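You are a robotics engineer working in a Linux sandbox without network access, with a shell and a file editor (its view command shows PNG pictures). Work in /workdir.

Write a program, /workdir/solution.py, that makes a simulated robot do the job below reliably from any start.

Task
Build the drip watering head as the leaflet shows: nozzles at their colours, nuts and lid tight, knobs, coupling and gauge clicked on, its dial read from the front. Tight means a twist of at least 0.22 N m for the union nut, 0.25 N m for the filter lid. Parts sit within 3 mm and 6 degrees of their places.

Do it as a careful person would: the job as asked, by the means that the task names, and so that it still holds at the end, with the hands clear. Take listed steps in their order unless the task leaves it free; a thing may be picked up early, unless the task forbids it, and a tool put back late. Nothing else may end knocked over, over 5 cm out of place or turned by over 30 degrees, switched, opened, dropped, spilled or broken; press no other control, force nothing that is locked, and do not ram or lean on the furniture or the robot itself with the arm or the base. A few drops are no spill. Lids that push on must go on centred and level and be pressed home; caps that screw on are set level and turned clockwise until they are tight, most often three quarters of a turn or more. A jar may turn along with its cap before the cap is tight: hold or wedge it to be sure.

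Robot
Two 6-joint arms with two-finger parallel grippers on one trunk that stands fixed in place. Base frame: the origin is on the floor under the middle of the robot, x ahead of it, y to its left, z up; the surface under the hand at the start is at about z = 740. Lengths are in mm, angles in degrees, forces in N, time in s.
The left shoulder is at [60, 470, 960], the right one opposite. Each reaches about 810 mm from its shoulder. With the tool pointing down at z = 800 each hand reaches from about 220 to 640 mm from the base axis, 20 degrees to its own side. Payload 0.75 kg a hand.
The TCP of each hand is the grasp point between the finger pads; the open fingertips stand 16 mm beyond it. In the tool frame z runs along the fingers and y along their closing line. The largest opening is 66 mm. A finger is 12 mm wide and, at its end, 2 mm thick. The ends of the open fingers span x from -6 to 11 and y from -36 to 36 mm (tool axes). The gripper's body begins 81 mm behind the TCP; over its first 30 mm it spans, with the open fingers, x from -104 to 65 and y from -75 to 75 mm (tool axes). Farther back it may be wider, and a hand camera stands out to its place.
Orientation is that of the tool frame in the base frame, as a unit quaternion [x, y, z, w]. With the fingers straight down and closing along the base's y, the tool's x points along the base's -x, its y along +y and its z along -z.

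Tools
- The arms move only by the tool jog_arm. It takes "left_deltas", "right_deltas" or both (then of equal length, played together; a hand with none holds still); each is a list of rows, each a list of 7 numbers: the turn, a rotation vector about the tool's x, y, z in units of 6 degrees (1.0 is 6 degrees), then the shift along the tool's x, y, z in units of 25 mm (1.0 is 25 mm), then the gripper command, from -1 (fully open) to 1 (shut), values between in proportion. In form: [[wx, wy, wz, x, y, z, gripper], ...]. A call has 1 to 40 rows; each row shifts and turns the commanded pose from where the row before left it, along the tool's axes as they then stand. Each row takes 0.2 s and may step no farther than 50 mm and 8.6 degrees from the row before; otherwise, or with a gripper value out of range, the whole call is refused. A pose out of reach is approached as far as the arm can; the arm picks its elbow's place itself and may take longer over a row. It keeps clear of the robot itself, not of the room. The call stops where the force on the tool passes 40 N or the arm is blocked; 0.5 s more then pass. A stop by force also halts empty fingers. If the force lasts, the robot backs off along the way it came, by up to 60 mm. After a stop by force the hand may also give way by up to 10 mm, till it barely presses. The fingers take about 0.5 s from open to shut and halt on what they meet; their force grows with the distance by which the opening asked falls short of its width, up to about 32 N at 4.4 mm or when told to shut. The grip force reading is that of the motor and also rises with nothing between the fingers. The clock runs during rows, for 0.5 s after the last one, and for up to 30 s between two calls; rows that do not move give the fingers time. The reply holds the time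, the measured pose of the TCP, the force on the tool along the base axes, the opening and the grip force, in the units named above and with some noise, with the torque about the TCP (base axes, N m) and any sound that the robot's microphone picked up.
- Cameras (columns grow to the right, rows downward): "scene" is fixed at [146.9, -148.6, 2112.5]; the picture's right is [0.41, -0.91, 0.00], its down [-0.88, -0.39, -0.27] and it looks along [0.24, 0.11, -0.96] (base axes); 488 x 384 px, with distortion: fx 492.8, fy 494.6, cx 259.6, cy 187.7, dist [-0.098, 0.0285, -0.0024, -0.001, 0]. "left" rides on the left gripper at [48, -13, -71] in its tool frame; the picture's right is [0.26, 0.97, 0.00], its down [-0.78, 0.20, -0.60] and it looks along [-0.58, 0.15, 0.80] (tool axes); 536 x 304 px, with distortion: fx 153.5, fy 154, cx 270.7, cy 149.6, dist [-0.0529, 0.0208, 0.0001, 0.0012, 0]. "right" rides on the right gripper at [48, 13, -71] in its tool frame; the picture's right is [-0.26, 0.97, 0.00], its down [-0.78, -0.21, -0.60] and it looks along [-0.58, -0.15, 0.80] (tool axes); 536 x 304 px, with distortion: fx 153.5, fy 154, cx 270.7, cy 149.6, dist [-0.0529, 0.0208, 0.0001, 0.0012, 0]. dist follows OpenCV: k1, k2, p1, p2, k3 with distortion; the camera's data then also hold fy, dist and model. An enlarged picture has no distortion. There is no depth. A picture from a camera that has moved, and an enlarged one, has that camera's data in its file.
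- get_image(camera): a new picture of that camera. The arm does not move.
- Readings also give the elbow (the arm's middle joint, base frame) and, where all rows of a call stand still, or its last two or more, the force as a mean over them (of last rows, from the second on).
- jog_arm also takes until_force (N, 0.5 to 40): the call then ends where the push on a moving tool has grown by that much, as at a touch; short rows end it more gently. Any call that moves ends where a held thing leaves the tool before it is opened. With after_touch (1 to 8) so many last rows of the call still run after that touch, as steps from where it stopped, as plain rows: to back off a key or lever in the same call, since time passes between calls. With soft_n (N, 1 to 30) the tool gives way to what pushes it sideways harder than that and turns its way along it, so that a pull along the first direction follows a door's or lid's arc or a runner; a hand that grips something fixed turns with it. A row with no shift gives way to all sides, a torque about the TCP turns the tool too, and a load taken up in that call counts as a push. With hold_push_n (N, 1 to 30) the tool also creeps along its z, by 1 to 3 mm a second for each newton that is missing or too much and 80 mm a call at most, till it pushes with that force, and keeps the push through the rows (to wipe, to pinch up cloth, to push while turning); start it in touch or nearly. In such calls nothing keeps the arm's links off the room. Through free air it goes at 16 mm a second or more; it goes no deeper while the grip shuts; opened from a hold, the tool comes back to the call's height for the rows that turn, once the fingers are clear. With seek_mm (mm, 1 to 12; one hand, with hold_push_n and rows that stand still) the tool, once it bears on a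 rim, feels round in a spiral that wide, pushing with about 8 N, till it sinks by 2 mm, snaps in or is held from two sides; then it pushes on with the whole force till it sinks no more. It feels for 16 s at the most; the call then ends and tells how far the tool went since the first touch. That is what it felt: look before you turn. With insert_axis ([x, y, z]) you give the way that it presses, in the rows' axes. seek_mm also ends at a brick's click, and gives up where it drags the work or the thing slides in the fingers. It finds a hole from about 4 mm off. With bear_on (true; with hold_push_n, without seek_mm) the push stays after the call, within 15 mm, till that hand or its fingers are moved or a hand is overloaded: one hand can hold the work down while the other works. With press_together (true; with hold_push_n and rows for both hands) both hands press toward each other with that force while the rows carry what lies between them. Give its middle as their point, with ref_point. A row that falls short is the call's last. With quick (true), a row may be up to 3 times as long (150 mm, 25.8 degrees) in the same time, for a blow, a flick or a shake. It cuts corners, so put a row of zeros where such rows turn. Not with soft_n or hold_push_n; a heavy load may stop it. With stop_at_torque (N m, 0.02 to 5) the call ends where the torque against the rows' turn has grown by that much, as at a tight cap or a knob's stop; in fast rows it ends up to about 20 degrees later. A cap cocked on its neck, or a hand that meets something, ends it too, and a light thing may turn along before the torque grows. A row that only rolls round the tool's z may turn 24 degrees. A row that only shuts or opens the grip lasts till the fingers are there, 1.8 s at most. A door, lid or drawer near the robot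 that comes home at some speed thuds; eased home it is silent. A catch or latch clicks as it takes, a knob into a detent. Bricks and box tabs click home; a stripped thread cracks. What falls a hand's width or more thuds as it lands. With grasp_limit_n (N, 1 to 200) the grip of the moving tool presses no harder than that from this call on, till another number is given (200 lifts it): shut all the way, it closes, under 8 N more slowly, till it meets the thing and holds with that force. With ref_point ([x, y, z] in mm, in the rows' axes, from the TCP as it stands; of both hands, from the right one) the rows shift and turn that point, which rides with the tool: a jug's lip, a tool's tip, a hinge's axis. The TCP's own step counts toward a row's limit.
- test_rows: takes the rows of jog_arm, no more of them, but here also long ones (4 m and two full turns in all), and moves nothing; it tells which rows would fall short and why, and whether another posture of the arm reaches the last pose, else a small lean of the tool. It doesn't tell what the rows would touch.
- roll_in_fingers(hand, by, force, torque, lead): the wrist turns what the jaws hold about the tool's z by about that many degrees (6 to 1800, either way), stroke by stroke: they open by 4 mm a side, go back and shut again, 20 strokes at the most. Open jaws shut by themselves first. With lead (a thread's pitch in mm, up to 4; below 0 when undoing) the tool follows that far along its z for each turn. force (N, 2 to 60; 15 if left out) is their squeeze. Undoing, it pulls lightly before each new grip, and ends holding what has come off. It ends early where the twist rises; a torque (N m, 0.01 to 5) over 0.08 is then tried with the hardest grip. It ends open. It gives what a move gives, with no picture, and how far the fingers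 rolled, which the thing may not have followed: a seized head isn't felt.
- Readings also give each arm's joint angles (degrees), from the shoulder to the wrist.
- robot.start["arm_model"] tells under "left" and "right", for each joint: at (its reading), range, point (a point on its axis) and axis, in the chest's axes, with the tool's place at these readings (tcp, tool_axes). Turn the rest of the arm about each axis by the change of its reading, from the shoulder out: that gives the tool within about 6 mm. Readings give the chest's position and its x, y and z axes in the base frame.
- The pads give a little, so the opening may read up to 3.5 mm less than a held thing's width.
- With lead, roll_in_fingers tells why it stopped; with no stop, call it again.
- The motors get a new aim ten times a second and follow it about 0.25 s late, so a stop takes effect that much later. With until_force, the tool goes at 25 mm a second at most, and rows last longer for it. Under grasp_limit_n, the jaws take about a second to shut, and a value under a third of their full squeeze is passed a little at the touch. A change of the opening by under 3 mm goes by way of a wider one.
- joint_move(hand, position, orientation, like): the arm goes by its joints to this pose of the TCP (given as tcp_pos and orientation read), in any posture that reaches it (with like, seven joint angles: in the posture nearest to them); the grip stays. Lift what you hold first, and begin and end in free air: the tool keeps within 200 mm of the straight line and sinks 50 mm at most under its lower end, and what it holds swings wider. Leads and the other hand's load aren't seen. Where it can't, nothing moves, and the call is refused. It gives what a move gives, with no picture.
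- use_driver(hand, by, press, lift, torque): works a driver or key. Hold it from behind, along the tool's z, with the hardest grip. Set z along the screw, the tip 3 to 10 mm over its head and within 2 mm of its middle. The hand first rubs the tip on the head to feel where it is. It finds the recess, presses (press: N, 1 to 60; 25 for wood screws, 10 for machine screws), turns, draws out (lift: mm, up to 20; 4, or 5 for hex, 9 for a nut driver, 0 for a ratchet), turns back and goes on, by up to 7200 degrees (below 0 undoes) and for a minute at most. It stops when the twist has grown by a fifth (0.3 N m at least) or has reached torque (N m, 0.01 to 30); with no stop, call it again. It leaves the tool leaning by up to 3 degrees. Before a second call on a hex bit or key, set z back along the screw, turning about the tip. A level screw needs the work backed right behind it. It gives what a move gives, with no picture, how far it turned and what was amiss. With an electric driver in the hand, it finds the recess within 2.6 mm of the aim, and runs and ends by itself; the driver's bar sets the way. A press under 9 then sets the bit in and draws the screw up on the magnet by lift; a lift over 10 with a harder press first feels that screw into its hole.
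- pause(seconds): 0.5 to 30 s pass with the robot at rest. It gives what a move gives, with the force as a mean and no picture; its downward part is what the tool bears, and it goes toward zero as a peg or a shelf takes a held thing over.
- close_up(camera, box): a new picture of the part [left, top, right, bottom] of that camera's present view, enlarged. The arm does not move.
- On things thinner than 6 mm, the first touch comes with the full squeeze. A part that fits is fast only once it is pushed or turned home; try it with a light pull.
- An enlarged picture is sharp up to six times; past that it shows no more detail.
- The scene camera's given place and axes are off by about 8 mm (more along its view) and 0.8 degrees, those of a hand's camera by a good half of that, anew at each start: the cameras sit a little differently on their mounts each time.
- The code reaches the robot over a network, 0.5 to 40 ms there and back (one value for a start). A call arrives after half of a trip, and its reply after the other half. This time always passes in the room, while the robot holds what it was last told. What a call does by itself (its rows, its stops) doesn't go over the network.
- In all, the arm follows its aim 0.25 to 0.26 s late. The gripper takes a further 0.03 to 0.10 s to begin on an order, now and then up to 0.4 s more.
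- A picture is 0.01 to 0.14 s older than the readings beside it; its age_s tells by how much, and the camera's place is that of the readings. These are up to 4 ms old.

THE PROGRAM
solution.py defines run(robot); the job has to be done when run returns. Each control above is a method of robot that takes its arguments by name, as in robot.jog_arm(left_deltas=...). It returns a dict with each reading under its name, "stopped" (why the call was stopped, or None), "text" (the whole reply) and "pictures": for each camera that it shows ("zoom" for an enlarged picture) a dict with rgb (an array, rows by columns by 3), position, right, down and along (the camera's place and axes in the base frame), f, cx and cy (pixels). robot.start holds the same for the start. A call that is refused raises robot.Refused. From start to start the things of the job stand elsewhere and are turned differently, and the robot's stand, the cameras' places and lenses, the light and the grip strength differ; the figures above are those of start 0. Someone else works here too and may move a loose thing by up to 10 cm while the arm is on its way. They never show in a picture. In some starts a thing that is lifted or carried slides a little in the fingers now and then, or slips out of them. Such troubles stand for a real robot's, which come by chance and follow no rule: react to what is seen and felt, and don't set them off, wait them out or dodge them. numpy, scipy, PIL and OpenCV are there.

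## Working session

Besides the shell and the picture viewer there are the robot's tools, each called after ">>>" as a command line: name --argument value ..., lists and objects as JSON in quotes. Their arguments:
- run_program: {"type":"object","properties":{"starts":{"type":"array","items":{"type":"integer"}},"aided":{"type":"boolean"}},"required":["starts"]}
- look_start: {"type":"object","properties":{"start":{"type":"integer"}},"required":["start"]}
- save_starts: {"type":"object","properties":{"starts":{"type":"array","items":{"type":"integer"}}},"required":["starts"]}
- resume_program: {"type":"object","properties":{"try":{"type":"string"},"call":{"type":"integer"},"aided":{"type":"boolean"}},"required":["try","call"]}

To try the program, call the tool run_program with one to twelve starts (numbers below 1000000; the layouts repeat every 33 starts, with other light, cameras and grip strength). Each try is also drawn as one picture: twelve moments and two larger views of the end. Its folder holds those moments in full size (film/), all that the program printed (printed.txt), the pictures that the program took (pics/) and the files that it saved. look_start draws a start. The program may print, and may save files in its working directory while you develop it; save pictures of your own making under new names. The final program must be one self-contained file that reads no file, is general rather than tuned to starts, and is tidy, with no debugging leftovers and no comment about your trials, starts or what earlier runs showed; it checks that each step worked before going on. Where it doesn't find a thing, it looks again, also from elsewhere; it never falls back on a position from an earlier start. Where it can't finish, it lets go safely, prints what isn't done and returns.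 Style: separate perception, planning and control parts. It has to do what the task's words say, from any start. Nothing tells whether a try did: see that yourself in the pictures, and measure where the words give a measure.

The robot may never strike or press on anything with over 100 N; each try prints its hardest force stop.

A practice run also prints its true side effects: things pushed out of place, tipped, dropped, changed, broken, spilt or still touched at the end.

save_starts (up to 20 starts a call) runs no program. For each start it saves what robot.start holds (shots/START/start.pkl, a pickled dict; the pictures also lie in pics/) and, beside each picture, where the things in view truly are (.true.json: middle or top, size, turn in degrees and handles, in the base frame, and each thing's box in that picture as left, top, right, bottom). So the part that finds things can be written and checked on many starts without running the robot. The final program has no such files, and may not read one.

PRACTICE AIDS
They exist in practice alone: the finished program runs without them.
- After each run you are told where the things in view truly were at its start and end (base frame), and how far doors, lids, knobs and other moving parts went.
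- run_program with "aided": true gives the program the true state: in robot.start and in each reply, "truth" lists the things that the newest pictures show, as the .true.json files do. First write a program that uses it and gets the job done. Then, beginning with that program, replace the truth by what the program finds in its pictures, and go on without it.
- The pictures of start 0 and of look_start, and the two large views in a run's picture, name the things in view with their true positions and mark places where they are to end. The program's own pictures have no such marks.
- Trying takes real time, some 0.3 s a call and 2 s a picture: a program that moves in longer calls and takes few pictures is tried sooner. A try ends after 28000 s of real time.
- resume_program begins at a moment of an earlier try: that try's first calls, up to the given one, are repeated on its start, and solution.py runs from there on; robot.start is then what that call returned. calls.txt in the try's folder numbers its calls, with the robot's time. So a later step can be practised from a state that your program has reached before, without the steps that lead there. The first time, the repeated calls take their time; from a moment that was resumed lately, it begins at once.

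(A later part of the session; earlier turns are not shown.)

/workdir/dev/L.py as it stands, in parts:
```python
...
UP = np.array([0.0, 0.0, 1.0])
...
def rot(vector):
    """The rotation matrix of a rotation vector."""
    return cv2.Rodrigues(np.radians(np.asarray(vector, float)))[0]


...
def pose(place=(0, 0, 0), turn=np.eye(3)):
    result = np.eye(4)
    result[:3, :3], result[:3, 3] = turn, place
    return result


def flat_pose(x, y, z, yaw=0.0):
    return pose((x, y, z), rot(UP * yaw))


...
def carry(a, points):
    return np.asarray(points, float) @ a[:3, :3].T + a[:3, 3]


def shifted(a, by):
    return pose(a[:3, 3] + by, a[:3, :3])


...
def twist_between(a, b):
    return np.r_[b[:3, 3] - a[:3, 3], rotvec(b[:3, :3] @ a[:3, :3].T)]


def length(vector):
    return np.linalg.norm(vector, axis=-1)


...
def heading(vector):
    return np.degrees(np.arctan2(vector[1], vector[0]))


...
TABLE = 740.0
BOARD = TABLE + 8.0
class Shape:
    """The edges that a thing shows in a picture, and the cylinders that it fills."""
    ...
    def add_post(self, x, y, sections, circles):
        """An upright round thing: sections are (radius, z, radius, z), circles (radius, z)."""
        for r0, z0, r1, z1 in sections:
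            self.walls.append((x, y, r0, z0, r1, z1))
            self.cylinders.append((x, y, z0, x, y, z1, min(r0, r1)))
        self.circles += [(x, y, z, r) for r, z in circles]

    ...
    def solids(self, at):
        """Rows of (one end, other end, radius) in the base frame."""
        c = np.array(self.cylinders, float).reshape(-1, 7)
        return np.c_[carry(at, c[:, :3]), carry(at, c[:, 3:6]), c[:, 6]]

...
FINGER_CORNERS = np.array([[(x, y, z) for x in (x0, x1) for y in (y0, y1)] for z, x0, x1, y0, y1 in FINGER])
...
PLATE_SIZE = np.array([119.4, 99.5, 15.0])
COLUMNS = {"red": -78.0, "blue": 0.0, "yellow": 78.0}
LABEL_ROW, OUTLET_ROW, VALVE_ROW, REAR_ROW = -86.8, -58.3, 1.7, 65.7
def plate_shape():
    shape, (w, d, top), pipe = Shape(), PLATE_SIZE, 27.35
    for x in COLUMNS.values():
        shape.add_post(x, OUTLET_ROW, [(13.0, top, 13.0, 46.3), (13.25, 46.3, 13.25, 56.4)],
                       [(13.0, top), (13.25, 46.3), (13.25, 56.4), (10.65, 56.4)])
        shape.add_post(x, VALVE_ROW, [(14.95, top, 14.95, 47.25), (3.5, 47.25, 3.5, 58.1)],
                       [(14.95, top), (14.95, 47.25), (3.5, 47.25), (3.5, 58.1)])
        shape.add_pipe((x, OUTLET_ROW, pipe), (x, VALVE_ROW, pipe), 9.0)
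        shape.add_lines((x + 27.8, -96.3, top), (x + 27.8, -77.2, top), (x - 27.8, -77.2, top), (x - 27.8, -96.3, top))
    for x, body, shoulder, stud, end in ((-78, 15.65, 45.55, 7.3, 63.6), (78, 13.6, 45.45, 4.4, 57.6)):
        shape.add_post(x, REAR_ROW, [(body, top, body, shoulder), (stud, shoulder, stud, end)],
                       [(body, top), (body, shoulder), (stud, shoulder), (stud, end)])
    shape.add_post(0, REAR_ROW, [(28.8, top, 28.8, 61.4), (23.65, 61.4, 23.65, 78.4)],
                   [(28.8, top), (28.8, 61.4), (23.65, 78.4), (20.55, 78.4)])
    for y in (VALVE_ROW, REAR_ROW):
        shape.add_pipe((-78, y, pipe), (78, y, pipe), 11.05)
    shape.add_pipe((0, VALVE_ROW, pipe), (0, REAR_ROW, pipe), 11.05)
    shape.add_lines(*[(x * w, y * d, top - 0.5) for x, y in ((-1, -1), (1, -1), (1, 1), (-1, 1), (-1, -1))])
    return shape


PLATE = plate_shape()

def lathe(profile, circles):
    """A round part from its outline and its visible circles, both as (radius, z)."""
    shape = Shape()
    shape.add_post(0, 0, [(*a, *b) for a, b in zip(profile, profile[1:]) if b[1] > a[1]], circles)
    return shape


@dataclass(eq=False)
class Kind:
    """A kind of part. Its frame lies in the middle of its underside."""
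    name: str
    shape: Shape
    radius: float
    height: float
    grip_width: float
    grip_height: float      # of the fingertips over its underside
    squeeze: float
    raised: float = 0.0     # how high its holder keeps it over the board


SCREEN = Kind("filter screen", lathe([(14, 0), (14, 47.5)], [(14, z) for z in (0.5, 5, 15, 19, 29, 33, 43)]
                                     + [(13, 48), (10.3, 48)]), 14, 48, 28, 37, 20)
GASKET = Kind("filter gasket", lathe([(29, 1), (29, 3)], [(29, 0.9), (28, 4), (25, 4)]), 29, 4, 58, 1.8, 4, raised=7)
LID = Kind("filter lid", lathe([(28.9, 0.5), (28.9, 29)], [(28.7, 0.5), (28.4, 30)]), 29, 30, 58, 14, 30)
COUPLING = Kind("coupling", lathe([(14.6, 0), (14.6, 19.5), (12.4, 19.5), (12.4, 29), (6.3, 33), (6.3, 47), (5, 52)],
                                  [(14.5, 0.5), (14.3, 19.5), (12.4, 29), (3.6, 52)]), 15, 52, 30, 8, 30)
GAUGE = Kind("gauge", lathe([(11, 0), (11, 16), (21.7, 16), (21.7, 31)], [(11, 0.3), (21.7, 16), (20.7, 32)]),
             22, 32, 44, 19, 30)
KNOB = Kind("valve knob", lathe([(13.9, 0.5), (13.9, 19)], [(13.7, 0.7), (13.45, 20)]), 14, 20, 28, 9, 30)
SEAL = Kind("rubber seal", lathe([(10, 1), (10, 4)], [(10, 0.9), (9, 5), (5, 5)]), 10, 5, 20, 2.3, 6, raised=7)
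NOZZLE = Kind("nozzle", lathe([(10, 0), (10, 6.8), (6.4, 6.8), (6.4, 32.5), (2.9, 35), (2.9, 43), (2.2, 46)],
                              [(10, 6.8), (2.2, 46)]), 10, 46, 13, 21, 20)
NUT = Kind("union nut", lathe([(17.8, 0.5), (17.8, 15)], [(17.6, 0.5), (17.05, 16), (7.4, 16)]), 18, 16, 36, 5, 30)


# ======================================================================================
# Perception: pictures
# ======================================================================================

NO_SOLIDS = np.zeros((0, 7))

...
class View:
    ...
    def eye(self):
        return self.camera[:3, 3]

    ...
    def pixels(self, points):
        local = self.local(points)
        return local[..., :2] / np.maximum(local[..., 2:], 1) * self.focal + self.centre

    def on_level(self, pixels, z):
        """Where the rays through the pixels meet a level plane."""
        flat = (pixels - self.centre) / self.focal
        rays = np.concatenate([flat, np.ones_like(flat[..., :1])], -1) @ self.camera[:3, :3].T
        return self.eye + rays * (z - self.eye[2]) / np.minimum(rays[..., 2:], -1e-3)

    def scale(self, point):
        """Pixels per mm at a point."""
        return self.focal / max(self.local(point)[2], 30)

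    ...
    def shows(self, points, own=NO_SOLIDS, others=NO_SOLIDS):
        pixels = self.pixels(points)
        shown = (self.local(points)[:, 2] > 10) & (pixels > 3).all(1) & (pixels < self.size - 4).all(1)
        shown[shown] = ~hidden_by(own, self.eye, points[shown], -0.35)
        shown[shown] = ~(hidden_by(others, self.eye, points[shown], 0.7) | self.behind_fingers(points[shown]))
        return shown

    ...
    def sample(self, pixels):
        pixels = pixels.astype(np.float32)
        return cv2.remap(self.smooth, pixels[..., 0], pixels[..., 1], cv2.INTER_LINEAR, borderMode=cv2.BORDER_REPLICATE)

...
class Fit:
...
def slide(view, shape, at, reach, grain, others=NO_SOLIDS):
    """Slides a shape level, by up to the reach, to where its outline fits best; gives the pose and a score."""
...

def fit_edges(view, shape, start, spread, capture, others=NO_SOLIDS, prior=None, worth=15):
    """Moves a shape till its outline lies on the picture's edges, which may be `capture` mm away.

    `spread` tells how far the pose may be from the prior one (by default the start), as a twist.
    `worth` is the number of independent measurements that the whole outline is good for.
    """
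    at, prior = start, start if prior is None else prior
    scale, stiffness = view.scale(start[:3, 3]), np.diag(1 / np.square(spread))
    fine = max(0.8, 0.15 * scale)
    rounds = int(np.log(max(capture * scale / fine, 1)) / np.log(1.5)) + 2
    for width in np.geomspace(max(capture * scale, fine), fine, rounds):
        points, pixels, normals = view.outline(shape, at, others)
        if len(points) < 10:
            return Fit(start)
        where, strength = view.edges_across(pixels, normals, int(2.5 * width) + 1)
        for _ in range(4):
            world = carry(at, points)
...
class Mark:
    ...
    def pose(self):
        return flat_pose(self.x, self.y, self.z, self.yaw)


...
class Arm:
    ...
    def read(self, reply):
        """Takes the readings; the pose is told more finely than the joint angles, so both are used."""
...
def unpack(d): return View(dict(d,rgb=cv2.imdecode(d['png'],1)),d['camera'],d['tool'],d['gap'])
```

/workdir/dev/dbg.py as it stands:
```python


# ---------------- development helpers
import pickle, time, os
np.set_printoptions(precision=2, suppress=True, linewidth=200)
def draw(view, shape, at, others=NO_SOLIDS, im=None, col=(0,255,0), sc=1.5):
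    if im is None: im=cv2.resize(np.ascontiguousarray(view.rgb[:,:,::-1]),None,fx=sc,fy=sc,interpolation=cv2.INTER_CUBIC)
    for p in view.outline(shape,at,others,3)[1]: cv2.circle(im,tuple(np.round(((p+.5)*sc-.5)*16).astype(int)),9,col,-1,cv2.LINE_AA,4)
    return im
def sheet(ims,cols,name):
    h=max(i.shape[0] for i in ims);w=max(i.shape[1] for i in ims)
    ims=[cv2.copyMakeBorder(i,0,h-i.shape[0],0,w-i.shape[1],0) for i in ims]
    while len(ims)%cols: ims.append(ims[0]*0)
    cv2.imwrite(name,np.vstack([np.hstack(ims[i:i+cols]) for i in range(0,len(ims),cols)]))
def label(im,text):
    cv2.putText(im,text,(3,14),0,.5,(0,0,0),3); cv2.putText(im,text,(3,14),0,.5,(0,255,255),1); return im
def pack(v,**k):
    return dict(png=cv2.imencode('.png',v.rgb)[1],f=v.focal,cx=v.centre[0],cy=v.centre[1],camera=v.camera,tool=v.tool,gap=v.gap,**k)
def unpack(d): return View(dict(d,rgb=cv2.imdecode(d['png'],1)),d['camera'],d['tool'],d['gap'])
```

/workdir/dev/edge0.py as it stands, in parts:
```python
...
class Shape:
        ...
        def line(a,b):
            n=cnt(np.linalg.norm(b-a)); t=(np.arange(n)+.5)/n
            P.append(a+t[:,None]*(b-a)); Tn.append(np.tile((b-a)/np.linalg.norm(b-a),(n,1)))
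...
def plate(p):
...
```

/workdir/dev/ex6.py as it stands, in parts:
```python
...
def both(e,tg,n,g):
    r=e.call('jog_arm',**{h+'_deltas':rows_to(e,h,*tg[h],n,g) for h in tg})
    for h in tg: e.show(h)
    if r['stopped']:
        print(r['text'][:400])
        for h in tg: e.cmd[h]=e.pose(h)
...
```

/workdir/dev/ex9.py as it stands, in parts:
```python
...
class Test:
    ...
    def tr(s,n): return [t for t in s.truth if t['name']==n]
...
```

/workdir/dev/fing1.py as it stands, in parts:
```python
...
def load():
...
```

View /workdir/dev/t.png

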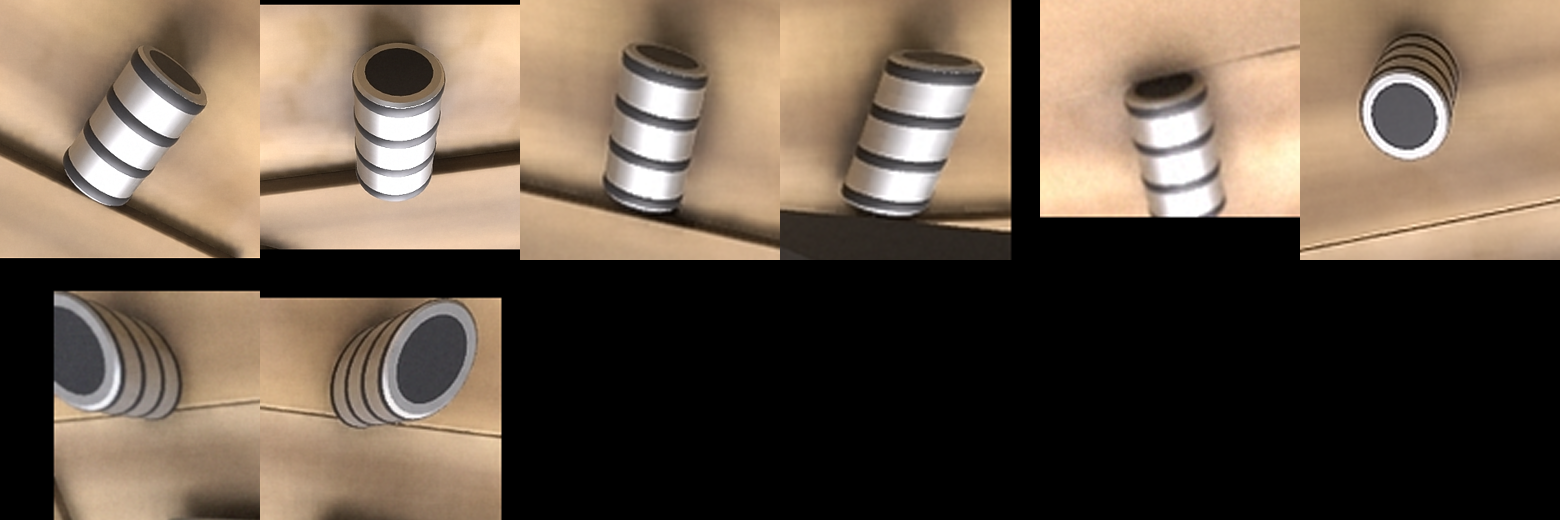

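```bash
cd /workdir; export OMP_NUM_THREADS=1 OPENBLAS_NUM_THREADS=1; mkdir -p old; cp -r src old/src1; cp dev/L.py old/L1.py
python3 - <<'EOF'
s=open('src/20_models.py').read()
a=s.index('def lathe(')
s=s[:a]+'''def lathe(profile, circles):
    """A round part from its outline and its visible circles, both as (radius, z)."""
    shape = Shape()
    shape.add_post(0, 0, [(*a, *b) for a, b in zip(profile, profile[1:]) if b[1] > a[1]], circles)
    return shape


def circle(radius, z, count=16):
    a = np.linspace(0, 2 * np.pi, count, endpoint=False)
    return np.c_[radius * np.cos(a), radius * np.sin(a), np.full(count, z)]


@dataclass(eq=False)
class Kind:
    """A kind of part. Its frame lies in the middle of its underside."""
    name: str
    colour: str
    shape: Shape
    grip_width: float
    grip_height: float      # of the fingertips over its underside
    squeeze: float
    steepest: float         # how far the tool may lean while it puts the part on
    raised: float = 0.0     # how high its holder keeps it over the board
    reversible: bool = False
    shiny: bool = False     # its sides mirror the table

    def __post_init__(self):
        rings = {(r, z) for _, _, z, r in self.shape.circles} | {w[k:k + 2] for w in self.shape.walls for k in (2, 4)}
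        self.hull = np.vstack([circle(r, z) for r, z in sorted(rings)])
        self.radius, self.height = self.hull[:, 0].max(), self.hull[:, 2].max()
        self.middle = UP * self.height / 2

    def resting(self, x, y, level, turn=np.eye(3)):
        """The pose in which it rests on a level with its middle over a place."""
        dx, dy, _ = turn @ self.middle
        return pose((x - dx, y - dy, level - (self.hull @ turn[2]).min()), turn)


NOZZLE_SHAPE = lathe([(10, 0), (10, 6.8), (6.4, 6.8), (6.4, 32.5), (2.9, 35), (2.9, 43), (2.2, 46)],
                     [(10, 6.8), (2.2, 46)])
NOZZLES = {colour: Kind(colour + " nozzle", colour, NOZZLE_SHAPE, 12.8, 21, 20, 35) for colour in ("red", "blue", "yellow")}
SCREEN = Kind("filter screen", "grey",
              lathe([(14, 0), (14, 47.5)], [(14, z) for z in (0.5, 5, 15, 19, 29, 33, 43)] + [(13, 48), (10.3, 48)]),
              28, 35, 20, 50, reversible=True, shiny=True)
GASKET = Kind("filter gasket", "red", lathe([(29, 1), (29, 3)], [(29, 0.9), (28, 4), (25, 4)]),
              5, 1.0, 10, 20, raised=7, reversible=True)
LID = Kind("filter lid", "green", lathe([(28.9, 0.5), (28.9, 29)], [(28.7, 0.5), (28.4, 30)]), 57.8, 14, 200, 30)
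COUPLING = Kind("hose coupling", "yellow",
                lathe([(14.6, 0), (14.6, 19.5), (12.4, 19.5), (12.4, 29), (6.3, 33), (6.3, 47), (5, 52)],
                      [(14.5, 0.5), (14.3, 19.5), (12.4, 29), (5, 52), (3.6, 52)]), 29.2, 6, 200, 30)
GAUGE = Kind("pressure gauge", "grey",
             lathe([(11, 0), (11, 16), (21.7, 16), (21.7, 31)], [(11, 0.3), (21.7, 16), (21.1, 32), (19.6, 32)]),
             43.4, 19, 200, 30, shiny=True)
KNOB = Kind("valve knob", "green", lathe([(13.9, 0.5), (13.9, 19)], [(13.7, 0.7), (13.45, 20)]), 27.8, 6, 200, 35)
SEAL = Kind("rubber seal", "red", lathe([(10, 1), (10, 4)], [(10, 0.9), (9, 5), (5, 5)]),
            20, 2.0, 6, 25, raised=7, reversible=True)
NUT = Kind("union nut", "grey", lathe([(17.8, 0.5), (17.8, 15)], [(17.6, 0.5), (17.05, 16), (7.4, 16)]),
           35.6, 4, 200, 30)
GASKET_WALL = 26.5          # the middle of the gasket's wall lies this far from its axis


@dataclass(eq=False)
class Seat:
    """Where a part belongs on the plate."""
    kind: Kind
    x: float
    y: float
    rim: float              # the height of the part's underside where it first meets the plate's fitting
    home: float             # and where it ends
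    fastening: str = "none"

    def at(self, z):
        return pose((self.x, self.y, z))


def leaflet_steps(colours):
    """The seats in the order of the leaflet, given the colours of the three labels."""
    return ([Seat(SCREEN, 0, REAR_ROW, 78.4, 42.0), Seat(GASKET, 0, REAR_ROW, 78.4, 61.4),
             Seat(LID, 0, REAR_ROW, 78.4, 66.0, "screw"), Seat(COUPLING, -78, REAR_ROW, 63.6, 45.9, "click"),
             Seat(GAUGE, 78, REAR_ROW, 57.6, 46.0, "click")]
            + [Seat(KNOB, x, VALVE_ROW, 58.1, 48.0, "click") for x in COLUMNS]
            + [Seat(SEAL, x, OUTLET_ROW, 56.4, 46.0) for x in COLUMNS]
            + [Seat(NOZZLES[colour], x, OUTLET_ROW, 56.4, 51.0) for x, colour in zip(COLUMNS, colours)]
            + [Seat(NUT, x, OUTLET_ROW, 97.0, 48.3, "screw") for x in COLUMNS])
'''
s=s.replace('COLUMNS = {"red": -78.0, "blue": 0.0, "yellow": 78.0}','COLUMNS = (-78.0, 0.0, 78.0)').replace('COLUMNS.values()','COLUMNS')
open('src/20_models.py','w').write(s)

s=open('src/30_vision.py').read()
s=s.replace('''def fit_edges(view, shape, start, spread, capture, others=NO_SOLIDS, prior=None, worth=15):''','''def fit_edges(view, shape, start, spread, capture, others=NO_SOLIDS, prior=None, worth=15, axes=np.eye(3)):''')
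s=s.replace('''`spread` tells how far the pose may be from the prior one (by default the start), as a twist.''','''`spread` tells how far the pose may be from the prior one (by default the start), as a twist in the axes.''')
s=s.replace('''    scale, stiffness = view.scale(start[:3, 3]), np.diag(1 / np.square(spread))
''','''    scale, both = view.scale(start[:3, 3]), np.kron(np.eye(2), axes)
    stiffness = both / np.square(spread) @ both.T
''')
open('src/30_vision.py','w').write(s)
EOF
cat > src/35_finding.py <<'EOF'


# ======================================================================================
# Perception: finding the plate and the parts
# ======================================================================================

# Colours as the logarithms of red and of blue over green.
COLOURS = {"wood": (0.24, -0.28), "red": (0.76, -0.2), "green": (-0.42, -0.3), "blue": (-0.3, 0.5),
           "yellow": (0.2, -0.9), "grey": (0.0, 0.02)}


def colour_mask(view, colour):
    if "colours" not in view.maps:
        logs = np.log(view.smooth + 10)
        chroma = logs[..., None, ::2] - logs[..., None, 1:2]
        view.maps["colours"] = length(chroma - np.float32(list(COLOURS.values()))).argmin(-1)
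    return view.maps["colours"] == list(COLOURS).index(colour)


def silhouette(view, points):
    return cv2.convexHull(view.pixels(points).clip(-3000, 3000).astype(np.float32))


def filled(view, outlines, grown=0):
    """A mask of the picture's pixels inside the outlines."""
    mask = np.zeros(view.rgb.shape[:2], np.uint8)
    for outline in outlines:
        cv2.fillConvexPoly(mask, outline.round().astype(np.int32), 1)
    return cv2.dilate(mask, np.ones((2 * grown + 1,) * 2, np.uint8)) > 0


def finger_mask(view):
    fingers = [carry(view.tool, (np.vstack(pair) + (0, view.gap / 2, 0)) * (1, side, 1))
               for side in (-1, 1) for pair in zip(FINGER_CORNERS[:2], FINGER_CORNERS[1:3])]
    return filled(view, [silhouette(view, finger) for finger in fingers], grown=int(view.focal / 60))


def blobs(view, colour, hidden):
    """The outlines of the patches of a colour, and whether each is seen whole."""
    mask = cv2.morphologyEx((colour_mask(view, colour) & ~hidden).astype(np.uint8), cv2.MORPH_OPEN, np.ones((3, 3)))
    border = cv2.dilate(np.pad(hidden[1:-1, 1:-1], 1, constant_values=True).astype(np.uint8), np.ones((3, 3)))
    for contour in cv2.findContours(mask, cv2.RETR_EXTERNAL, cv2.CHAIN_APPROX_NONE)[0]:
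        if cv2.contourArea(contour) > 25:
            whole = border[contour[:, 0, 1], contour[:, 0, 0]].mean() < 0.1
            yield cv2.convexHull(contour).astype(np.float32), whole


def overlap(a, b):
    common = cv2.intersectConvexConvex(a, b)[0]
    return common / (cv2.contourArea(a) + cv2.contourArea(b) - common + 1e-6)


def centre_of(outline):
    moments = cv2.moments(outline)
    return np.array([moments["m10"], moments["m01"]]) / (moments["m00"] + 1e-9)


def coloured_points(kind, at):
    """The points that bound the patch of colour that a part shows."""
    return carry(at, kind.hull[kind.hull[:, 2] > kind.height - 1.5] if kind.shiny and at[2, 2] > 0.7 else kind.hull)


def colour_share(view, kind, at, others=NO_SOLIDS):
    """The share of a part's visible surface that shows its colour."""
    points = coloured_points(kind, at)
    points = points.mean(0) + (points - points.mean(0)) * (0.92 if kind is GASKET else 0.75)
    columns, rows = view.pixels(points[view.shows(points, others=others)]).round().astype(int).T
    return colour_mask(view, kind.colour)[rows, columns].sum() / max(len(rows), 4)


def attitudes(kind):
    """The ways in which a part may rest: upright, on its side or on its head."""
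    yield np.eye(3)
    if kind not in (SEAL, GASKET):
        slant = np.degrees(np.arctan2(3.6, 30)) if kind.shape is NOZZLE_SHAPE else 0
        for yaw in range(0, 180 if kind.reversible else 360, 15):
            yield rot(UP * yaw) @ rot((0, 90 + slant, 0))


def spread_for(kind, at, across, height):
    """How far a part that rests may be from a pose: one that stands can only be shifted."""
    if at[2, 2] < 0.7:
        return [across, across, height, 3, 3, 12]
    return [across, across, height] + [8 if kind in (SEAL, GASKET) else 0.3] * 2 + [0.01]


def explain_blob(view, outline, kind):
    """The pose of a part that best explains a patch of colour."""
    guesses = []
    for turn in attitudes(kind):
        at = kind.resting(0, 0, BOARD + kind.raised, turn)
        at = shifted(at, (view.on_level(centre_of(outline), at[2, 3]) - at[:3, 3]))
        for _ in range(2):
            points = coloured_points(kind, at)
            here, there = view.on_level(np.array([centre_of(silhouette(view, points)), centre_of(outline)]),
                                        points[:, 2].mean())
            at = shifted(at, there - here)
        guesses.append((overlap(silhouette(view, coloured_points(kind, at)), outline), at))
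    fits = [Fit(np.eye(4))]
    for match, at in guesses[:1] + sorted(guesses[1:], key=lambda guess: -guess[0])[:2]:
        if match > 0.35:
            start, _ = slide(view, kind.shape, at, 5, 0.7)
            fit = fit_edges(view, kind.shape, start, spread_for(kind, at, 8, 4), 2)
            match = max(overlap(silhouette(view, points), outline)
                        for points in (coloured_points(kind, fit.pose), carry(fit.pose, kind.hull)))
            fit.score *= min(1, match / 0.8) * (1 if at[2, 2] > 0.7 else 0.85)
            fits.append(fit)
    return max(fits, key=lambda fit: fit.score)


def find_parts(view, kinds, ignored=()):
    """The parts that a view shows whole, as pairs of a kind and a fit. `ignored` are sets of points that bound things."""
    hidden, found = finger_mask(view) | filled(view, [silhouette(view, points) for points in ignored]), []
    for colour in dict.fromkeys(kind.colour for kind in kinds):
        for outline, whole in blobs(view, colour, hidden):
            if whole:
                trials = [(kind, explain_blob(view, outline, kind)) for kind in kinds if kind.colour == colour]
                found.append(max(trials, key=lambda trial: trial[1].score))
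    return [(kind, fit) for kind, fit in found if fit.score > 0.45]


def find_plate(view, others=NO_SOLIDS):
    """Finds the plate anywhere in a view, beginning at its coloured labels."""
    guesses = [(flat_pose(0, 0, TABLE), 0.0)]
    for colour in NOZZLES:
        for outline, _ in blobs(view, colour, finger_mask(view)):
            corners = view.on_level(outline[:, 0], TABLE + PLATE_SIZE[2])[:, :2].astype(np.float32)
            (x, y), sides, angle = cv2.minAreaRect(corners)
            if 42 < max(sides) < 68 and 11 < min(sides) < 27:
                for yaw, column in itertools.product(angle + 90 * (sides[1] > sides[0]) + np.array([0, 180]), COLUMNS):
                    at = flat_pose(x, y, TABLE, yaw) @ pose((-column, -LABEL_ROW, 0))
                    guesses.append(slide(view, PLATE, at, 12, 2.5, others))
    fits = [fit_edges(view, PLATE, at, [30, 30, 20, 5, 5, 8], 7, others, worth=60)
            for at, score in sorted(guesses, key=lambda guess: -guess[1])[:3] if score > 0]
    return max(fits, key=lambda fit: fit.score * min(1, fit.points / 250), default=Fit(np.eye(4)))


def label_votes(view, plate):
    """For each label, the share of it that shows each of the nozzles' colours."""
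    patch = np.array([(x, LABEL_ROW + y, PLATE_SIZE[2]) for x in range(-24, 25, 4) for y in range(-6, 7, 3)])
    votes = []
    for column in COLUMNS:
        points = carry(plate, patch + (column, 0, 0))
        columns, rows = view.pixels(points[view.shows(points, PLATE.solids(plate))]).round().astype(int).T
        votes.append([colour_mask(view, colour)[rows, columns].sum() / len(patch) for colour in NOZZLES])
    return np.array(votes)


def dial_pattern(image):
    """The fine detail of a dial, drawn at 3 pixels per mm, by angle and radius."""
    detail = cv2.GaussianBlur(image, (0, 0), 1.0) - cv2.GaussianBlur(image, (0, 0), 5.0)
    return [cv2.warpPolar(detail, (54, 360), (66 + dx, 66 + dy), 54, cv2.INTER_LINEAR)[:, 12:]
            for dx, dy in itertools.product((0, -1.5, 1.5), repeat=2)]


def drawn_dial():
    """The gauge's face when it is read from -y: nine ticks, the needle at the first, and BAR below the hub."""
    image = np.zeros((133, 133), np.uint8)
    strokes = [(225 - 33.75 * k, 15.2 if k % 2 else 12.8, 18, 255) for k in range(9)] + [(225, 0, 13, 150)]
    for angle, inner, outer, white in strokes:
        way = 3 * np.array([np.cos(np.radians(angle)), -np.sin(np.radians(angle))])
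        ends = [tuple(np.round((66 + radius * way) * 16).astype(int)) for radius in (inner, outer)]
        cv2.line(image, *ends, white, 3, cv2.LINE_AA, 4)
    cv2.putText(image, "BAR", (43, 107), cv2.FONT_HERSHEY_SIMPLEX, 0.76, 255, 2, cv2.LINE_AA)
    return dial_pattern(image.astype(np.float32))[0]


def read_dial(view, at):
    """Turns a gauge's pose about its axis to suit the dial; also tells how well the dial matches."""
    steps = (np.arange(133) - 66) / 3
    face = np.stack([*np.meshgrid(steps, -steps), np.full((133, 133), GAUGE.height)], -1)
    drawn, matches = drawn_dial(), []
    for seen in dial_pattern(view.sample(view.pixels(carry(at, face))).mean(2)):
        spectrum = (np.fft.rfft(seen, axis=0) * np.fft.rfft(drawn, axis=0).conj()).sum(1)
        matches.append(np.fft.irfft(spectrum) / (np.linalg.norm(seen) * np.linalg.norm(drawn) + 1e-6))
    matches = np.max(matches, axis=0)
    return at @ flat_pose(0, 0, 0, -float(matches.argmax())), float(matches.max())
EOF
cat src/*.py dev/dbg.py > dev/L.py
cat > dev/d5.py <<'EOF'
import sys,glob; sys.path.insert(0,'dev')
from L import *
KINDS=[SCREEN,GASKET,LID,COUPLING,GAUGE,KNOB,SEAL,NUT,*NOZZLES.values()]
for s in (0,1,6,8,16,17,19,23,28,36):
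    d=pickle.load(open('runs/028_start%s/data.pkl'%s,'rb')); tr={(t['name'],*t['centre']):t for t in d['truth']}; P=d['plate']; t0=time.time(); out=[]
    for v in d['views']:
        if v['tag']=='first':
            w=unpack(v); f=find_plate(w); out.append('%.2f %d %s %s'%(f.score,f.points,twist_between(P,f.pose)[[0,1,5]].round(),label_votes(w,f.pose).argmax(1)))
    t1=time.time(); found=[]
    ign=[carry(P,np.array([(a*122,b*102,0) for a in(-1,1) for b in(-1,1)]+[(a*122,b*102,16) for a in(-1,1) for b in(-1,1)]+[(a*95,b*85,66) for a in(-1,1) for b in(-1,1)]))]
    for v in d['views']:
        if v['tag']=='survey': found+=find_parts(unpack(v),KINDS,ign)
    best={}; false=[]
    for k,f in found:
        c=carry(f.pose,k.middle); m=[key for key in tr if key[0]==k.name and length(c[:2]-key[1:3])<22]
        if m: best[m[0]]=max(best.get(m[0],0),f.score*(1 if (f.pose[2,2]>.7)==(tr[m[0]]['tilt']<20) else -1),key=abs)
        else: false.append('%s %.2f %s%s'%(k.name,f.score,c[:2].round(),'' if f.pose[2,2]>.7 else ' lying'))
    print(s,out,'%.1f %.1f s'%(t1-t0,time.time()-t1)); print('   weak',[(k[0],k[1:3],round(best.get(k,0),2)) for k in tr if k[0] in [x.name for x in KINDS] and best.get(k,0)<.7]); print('   other',false)
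    for k,f in found:
        if k is GAUGE:
            r=[]
            for v in d['views']:
                if v['tag']=='gauge':
                    w=unpack(v); g=fit_edges(w,GAUGE.shape,slide(w,GAUGE.shape,f.pose,15,.7)[0],[8,8,4,.3,.3,.01],2); X,q=read_dial(w,g.pose); r.append('%.2f yaw %.0f q %.2f'%(g.score,heading(X[:,0]),q))
            print('   dial',r); break
EOF
python3 dev/d5.py
```

```text
0 ['0.90 626 [-22. -12.   1.] [0 1 2]', '0.79 399 [13.  4.  2.] [0 1 2]'] 0.6 2.1 s
   weak []
   other ['pressure gauge 0.91 [ 619. -209.]', 'pressure gauge 0.87 [ 619. -209.]', 'hose coupling 0.68 [ 531. -264.]', 'hose coupling 0.74 [ 531. -261.]']
   dial ['0.91 yaw -91 q 0.71', '0.88 yaw -91 q 0.77', '0.95 yaw -91 q 0.76']
1 ['0.88 747 [13. -6. -2.] [0 1 2]', '0.21 437 [-169.   66.  -40.] [0 2 0]'] 0.5 3.1 s
   weak [('filter screen', (650.0, -81.0), 0), ('valve knob', (693.0, 450.0), 0)]
   other ['rubber seal 0.77 [548. 378.]', 'hose coupling 0.82 [ 580. -218.]', 'hose coupling 0.83 [ 581. -221.]']
6 ['0.89 595 [ 10. -29.  -5.] [0 1 2]', '0.87 641 [-19. -31.  -1.] [0 1 2]'] 0.5 2.5 s
   weak []
   other ['rubber seal 0.75 [481. 309.]', 'pressure gauge 0.94 [ 595. -258.]', 'pressure gauge 0.85 [ 596. -258.]', 'hose coupling 0.78 [ 518. -296.]', 'hose coupling 0.77 [ 518. -292.]']
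   dial ['0.84 yaw -130 q 0.76', '0.90 yaw -130 q 0.77', '0.99 yaw -129 q 0.71']
8 ['0.81 475 [20. 39.  3.] [0 1 2]', '0.88 712 [ -8. -30.   2.] [0 1 2]'] 0.6 2.2 s
   weak [('filter screen', (688.0, -377.0), 0)]
   other ['valve knob 0.86 [639. 277.]']
   dial ['0.83 yaw -87 q 0.72', '0.88 yaw -87 q 0.78', '0.77 yaw -87 q 0.67']
16 ['0.87 728 [-15.   3.  -1.] [0 1 2]', '0.86 513 [ 8. 10.  2.] [0 1 2]'] 0.5 2.2 s
   weak []
   other ['pressure gauge 0.94 [ 626. -215.]', 'pressure gauge 0.93 [ 627. -215.]', 'hose coupling 0.85 [ 530. -266.]']
   dial ['0.93 yaw -101 q 0.69', '0.95 yaw -101 q 0.77', '0.82 yaw -100 q 0.49']
17 ['0.17 409 [-142. -346.   84.] [0 0 0]', '0.00 0 [-529.  -95.  -93.] [0 0 0]'] 0.2 2.0 s
   weak [('valve knob', (688.0, 455.0), 0)]
   other ['hose coupling 0.83 [ 594. -210.]', 'hose coupling 0.85 [ 595. -211.]']
19 ['0.00 0 [-409.   70.    2.] [0 0 0]', '0.86 705 [-9. -6.  1.] [0 1 2]'] 0.3 2.0 s
   weak [('filter lid', (545.0, -270.0), 0)]
   other []
   dial ['0.88 yaw -90 q 0.71', '0.91 yaw -90 q 0.77', '0.97 yaw -90 q 0.73']
23 ['0.87 663 [  2. -20.  -0.] [0 1 2]', '0.87 513 [23.  5. -3.] [0 1 2]'] 0.5 3.2 s
   weak [('filter lid', (545.0, -170.0), 0)]
   other ['pressure gauge 0.88 [ 629. -208.]', 'hose coupling 0.79 [ 543. -262.]', 'pressure gauge 0.89 [ 628. -208.]', 'hose coupling 0.82 [ 540. -265.]', 'hose coupling 0.81 [ 541. -263.]']
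   dial ['0.89 yaw -90 q 0.69', '0.88 yaw -90 q 0.75', '0.96 yaw -90 q 0.71']
28 ['0.89 703 [24. -4. -1.] [0 1 2]', '0.86 382 [10. 19.  3.] [0 1 2]'] 0.5 2.9 s
   weak [('filter lid', (545.0, -120.0), 0)]
   other ['union nut 0.46 [503. 303.] lying', 'pressure gauge 0.93 [ 625. -162.]', 'hose coupling 0.87 [ 539. -216.]', 'hose coupling 0.82 [ 538. -217.]', 'hose coupling 0.83 [ 539. -215.]']
   dial ['0.95 yaw -90 q 0.70', '0.83 yaw -90 q 0.77', '0.96 yaw -90 q 0.71']
36 ['0.90 724 [-9. 13.  4.] [0 1 2]', '0.85 631 [-10. -10.   4.] [0 1 2]'] 0.5 3.0 s
   weak []
   other ['pressure gauge 0.91 [ 653. -225.]', 'hose coupling 0.84 [ 549. -265.]', 'pressure gauge 0.87 [ 653. -225.]', 'hose coupling 0.80 [ 549. -269.]', 'hose coupling 0.77 [ 549. -264.]']
   dial ['0.98 yaw -163 q 0.74', '0.97 yaw -162 q 0.75', '0.99 yaw -162 q 0.71']
```

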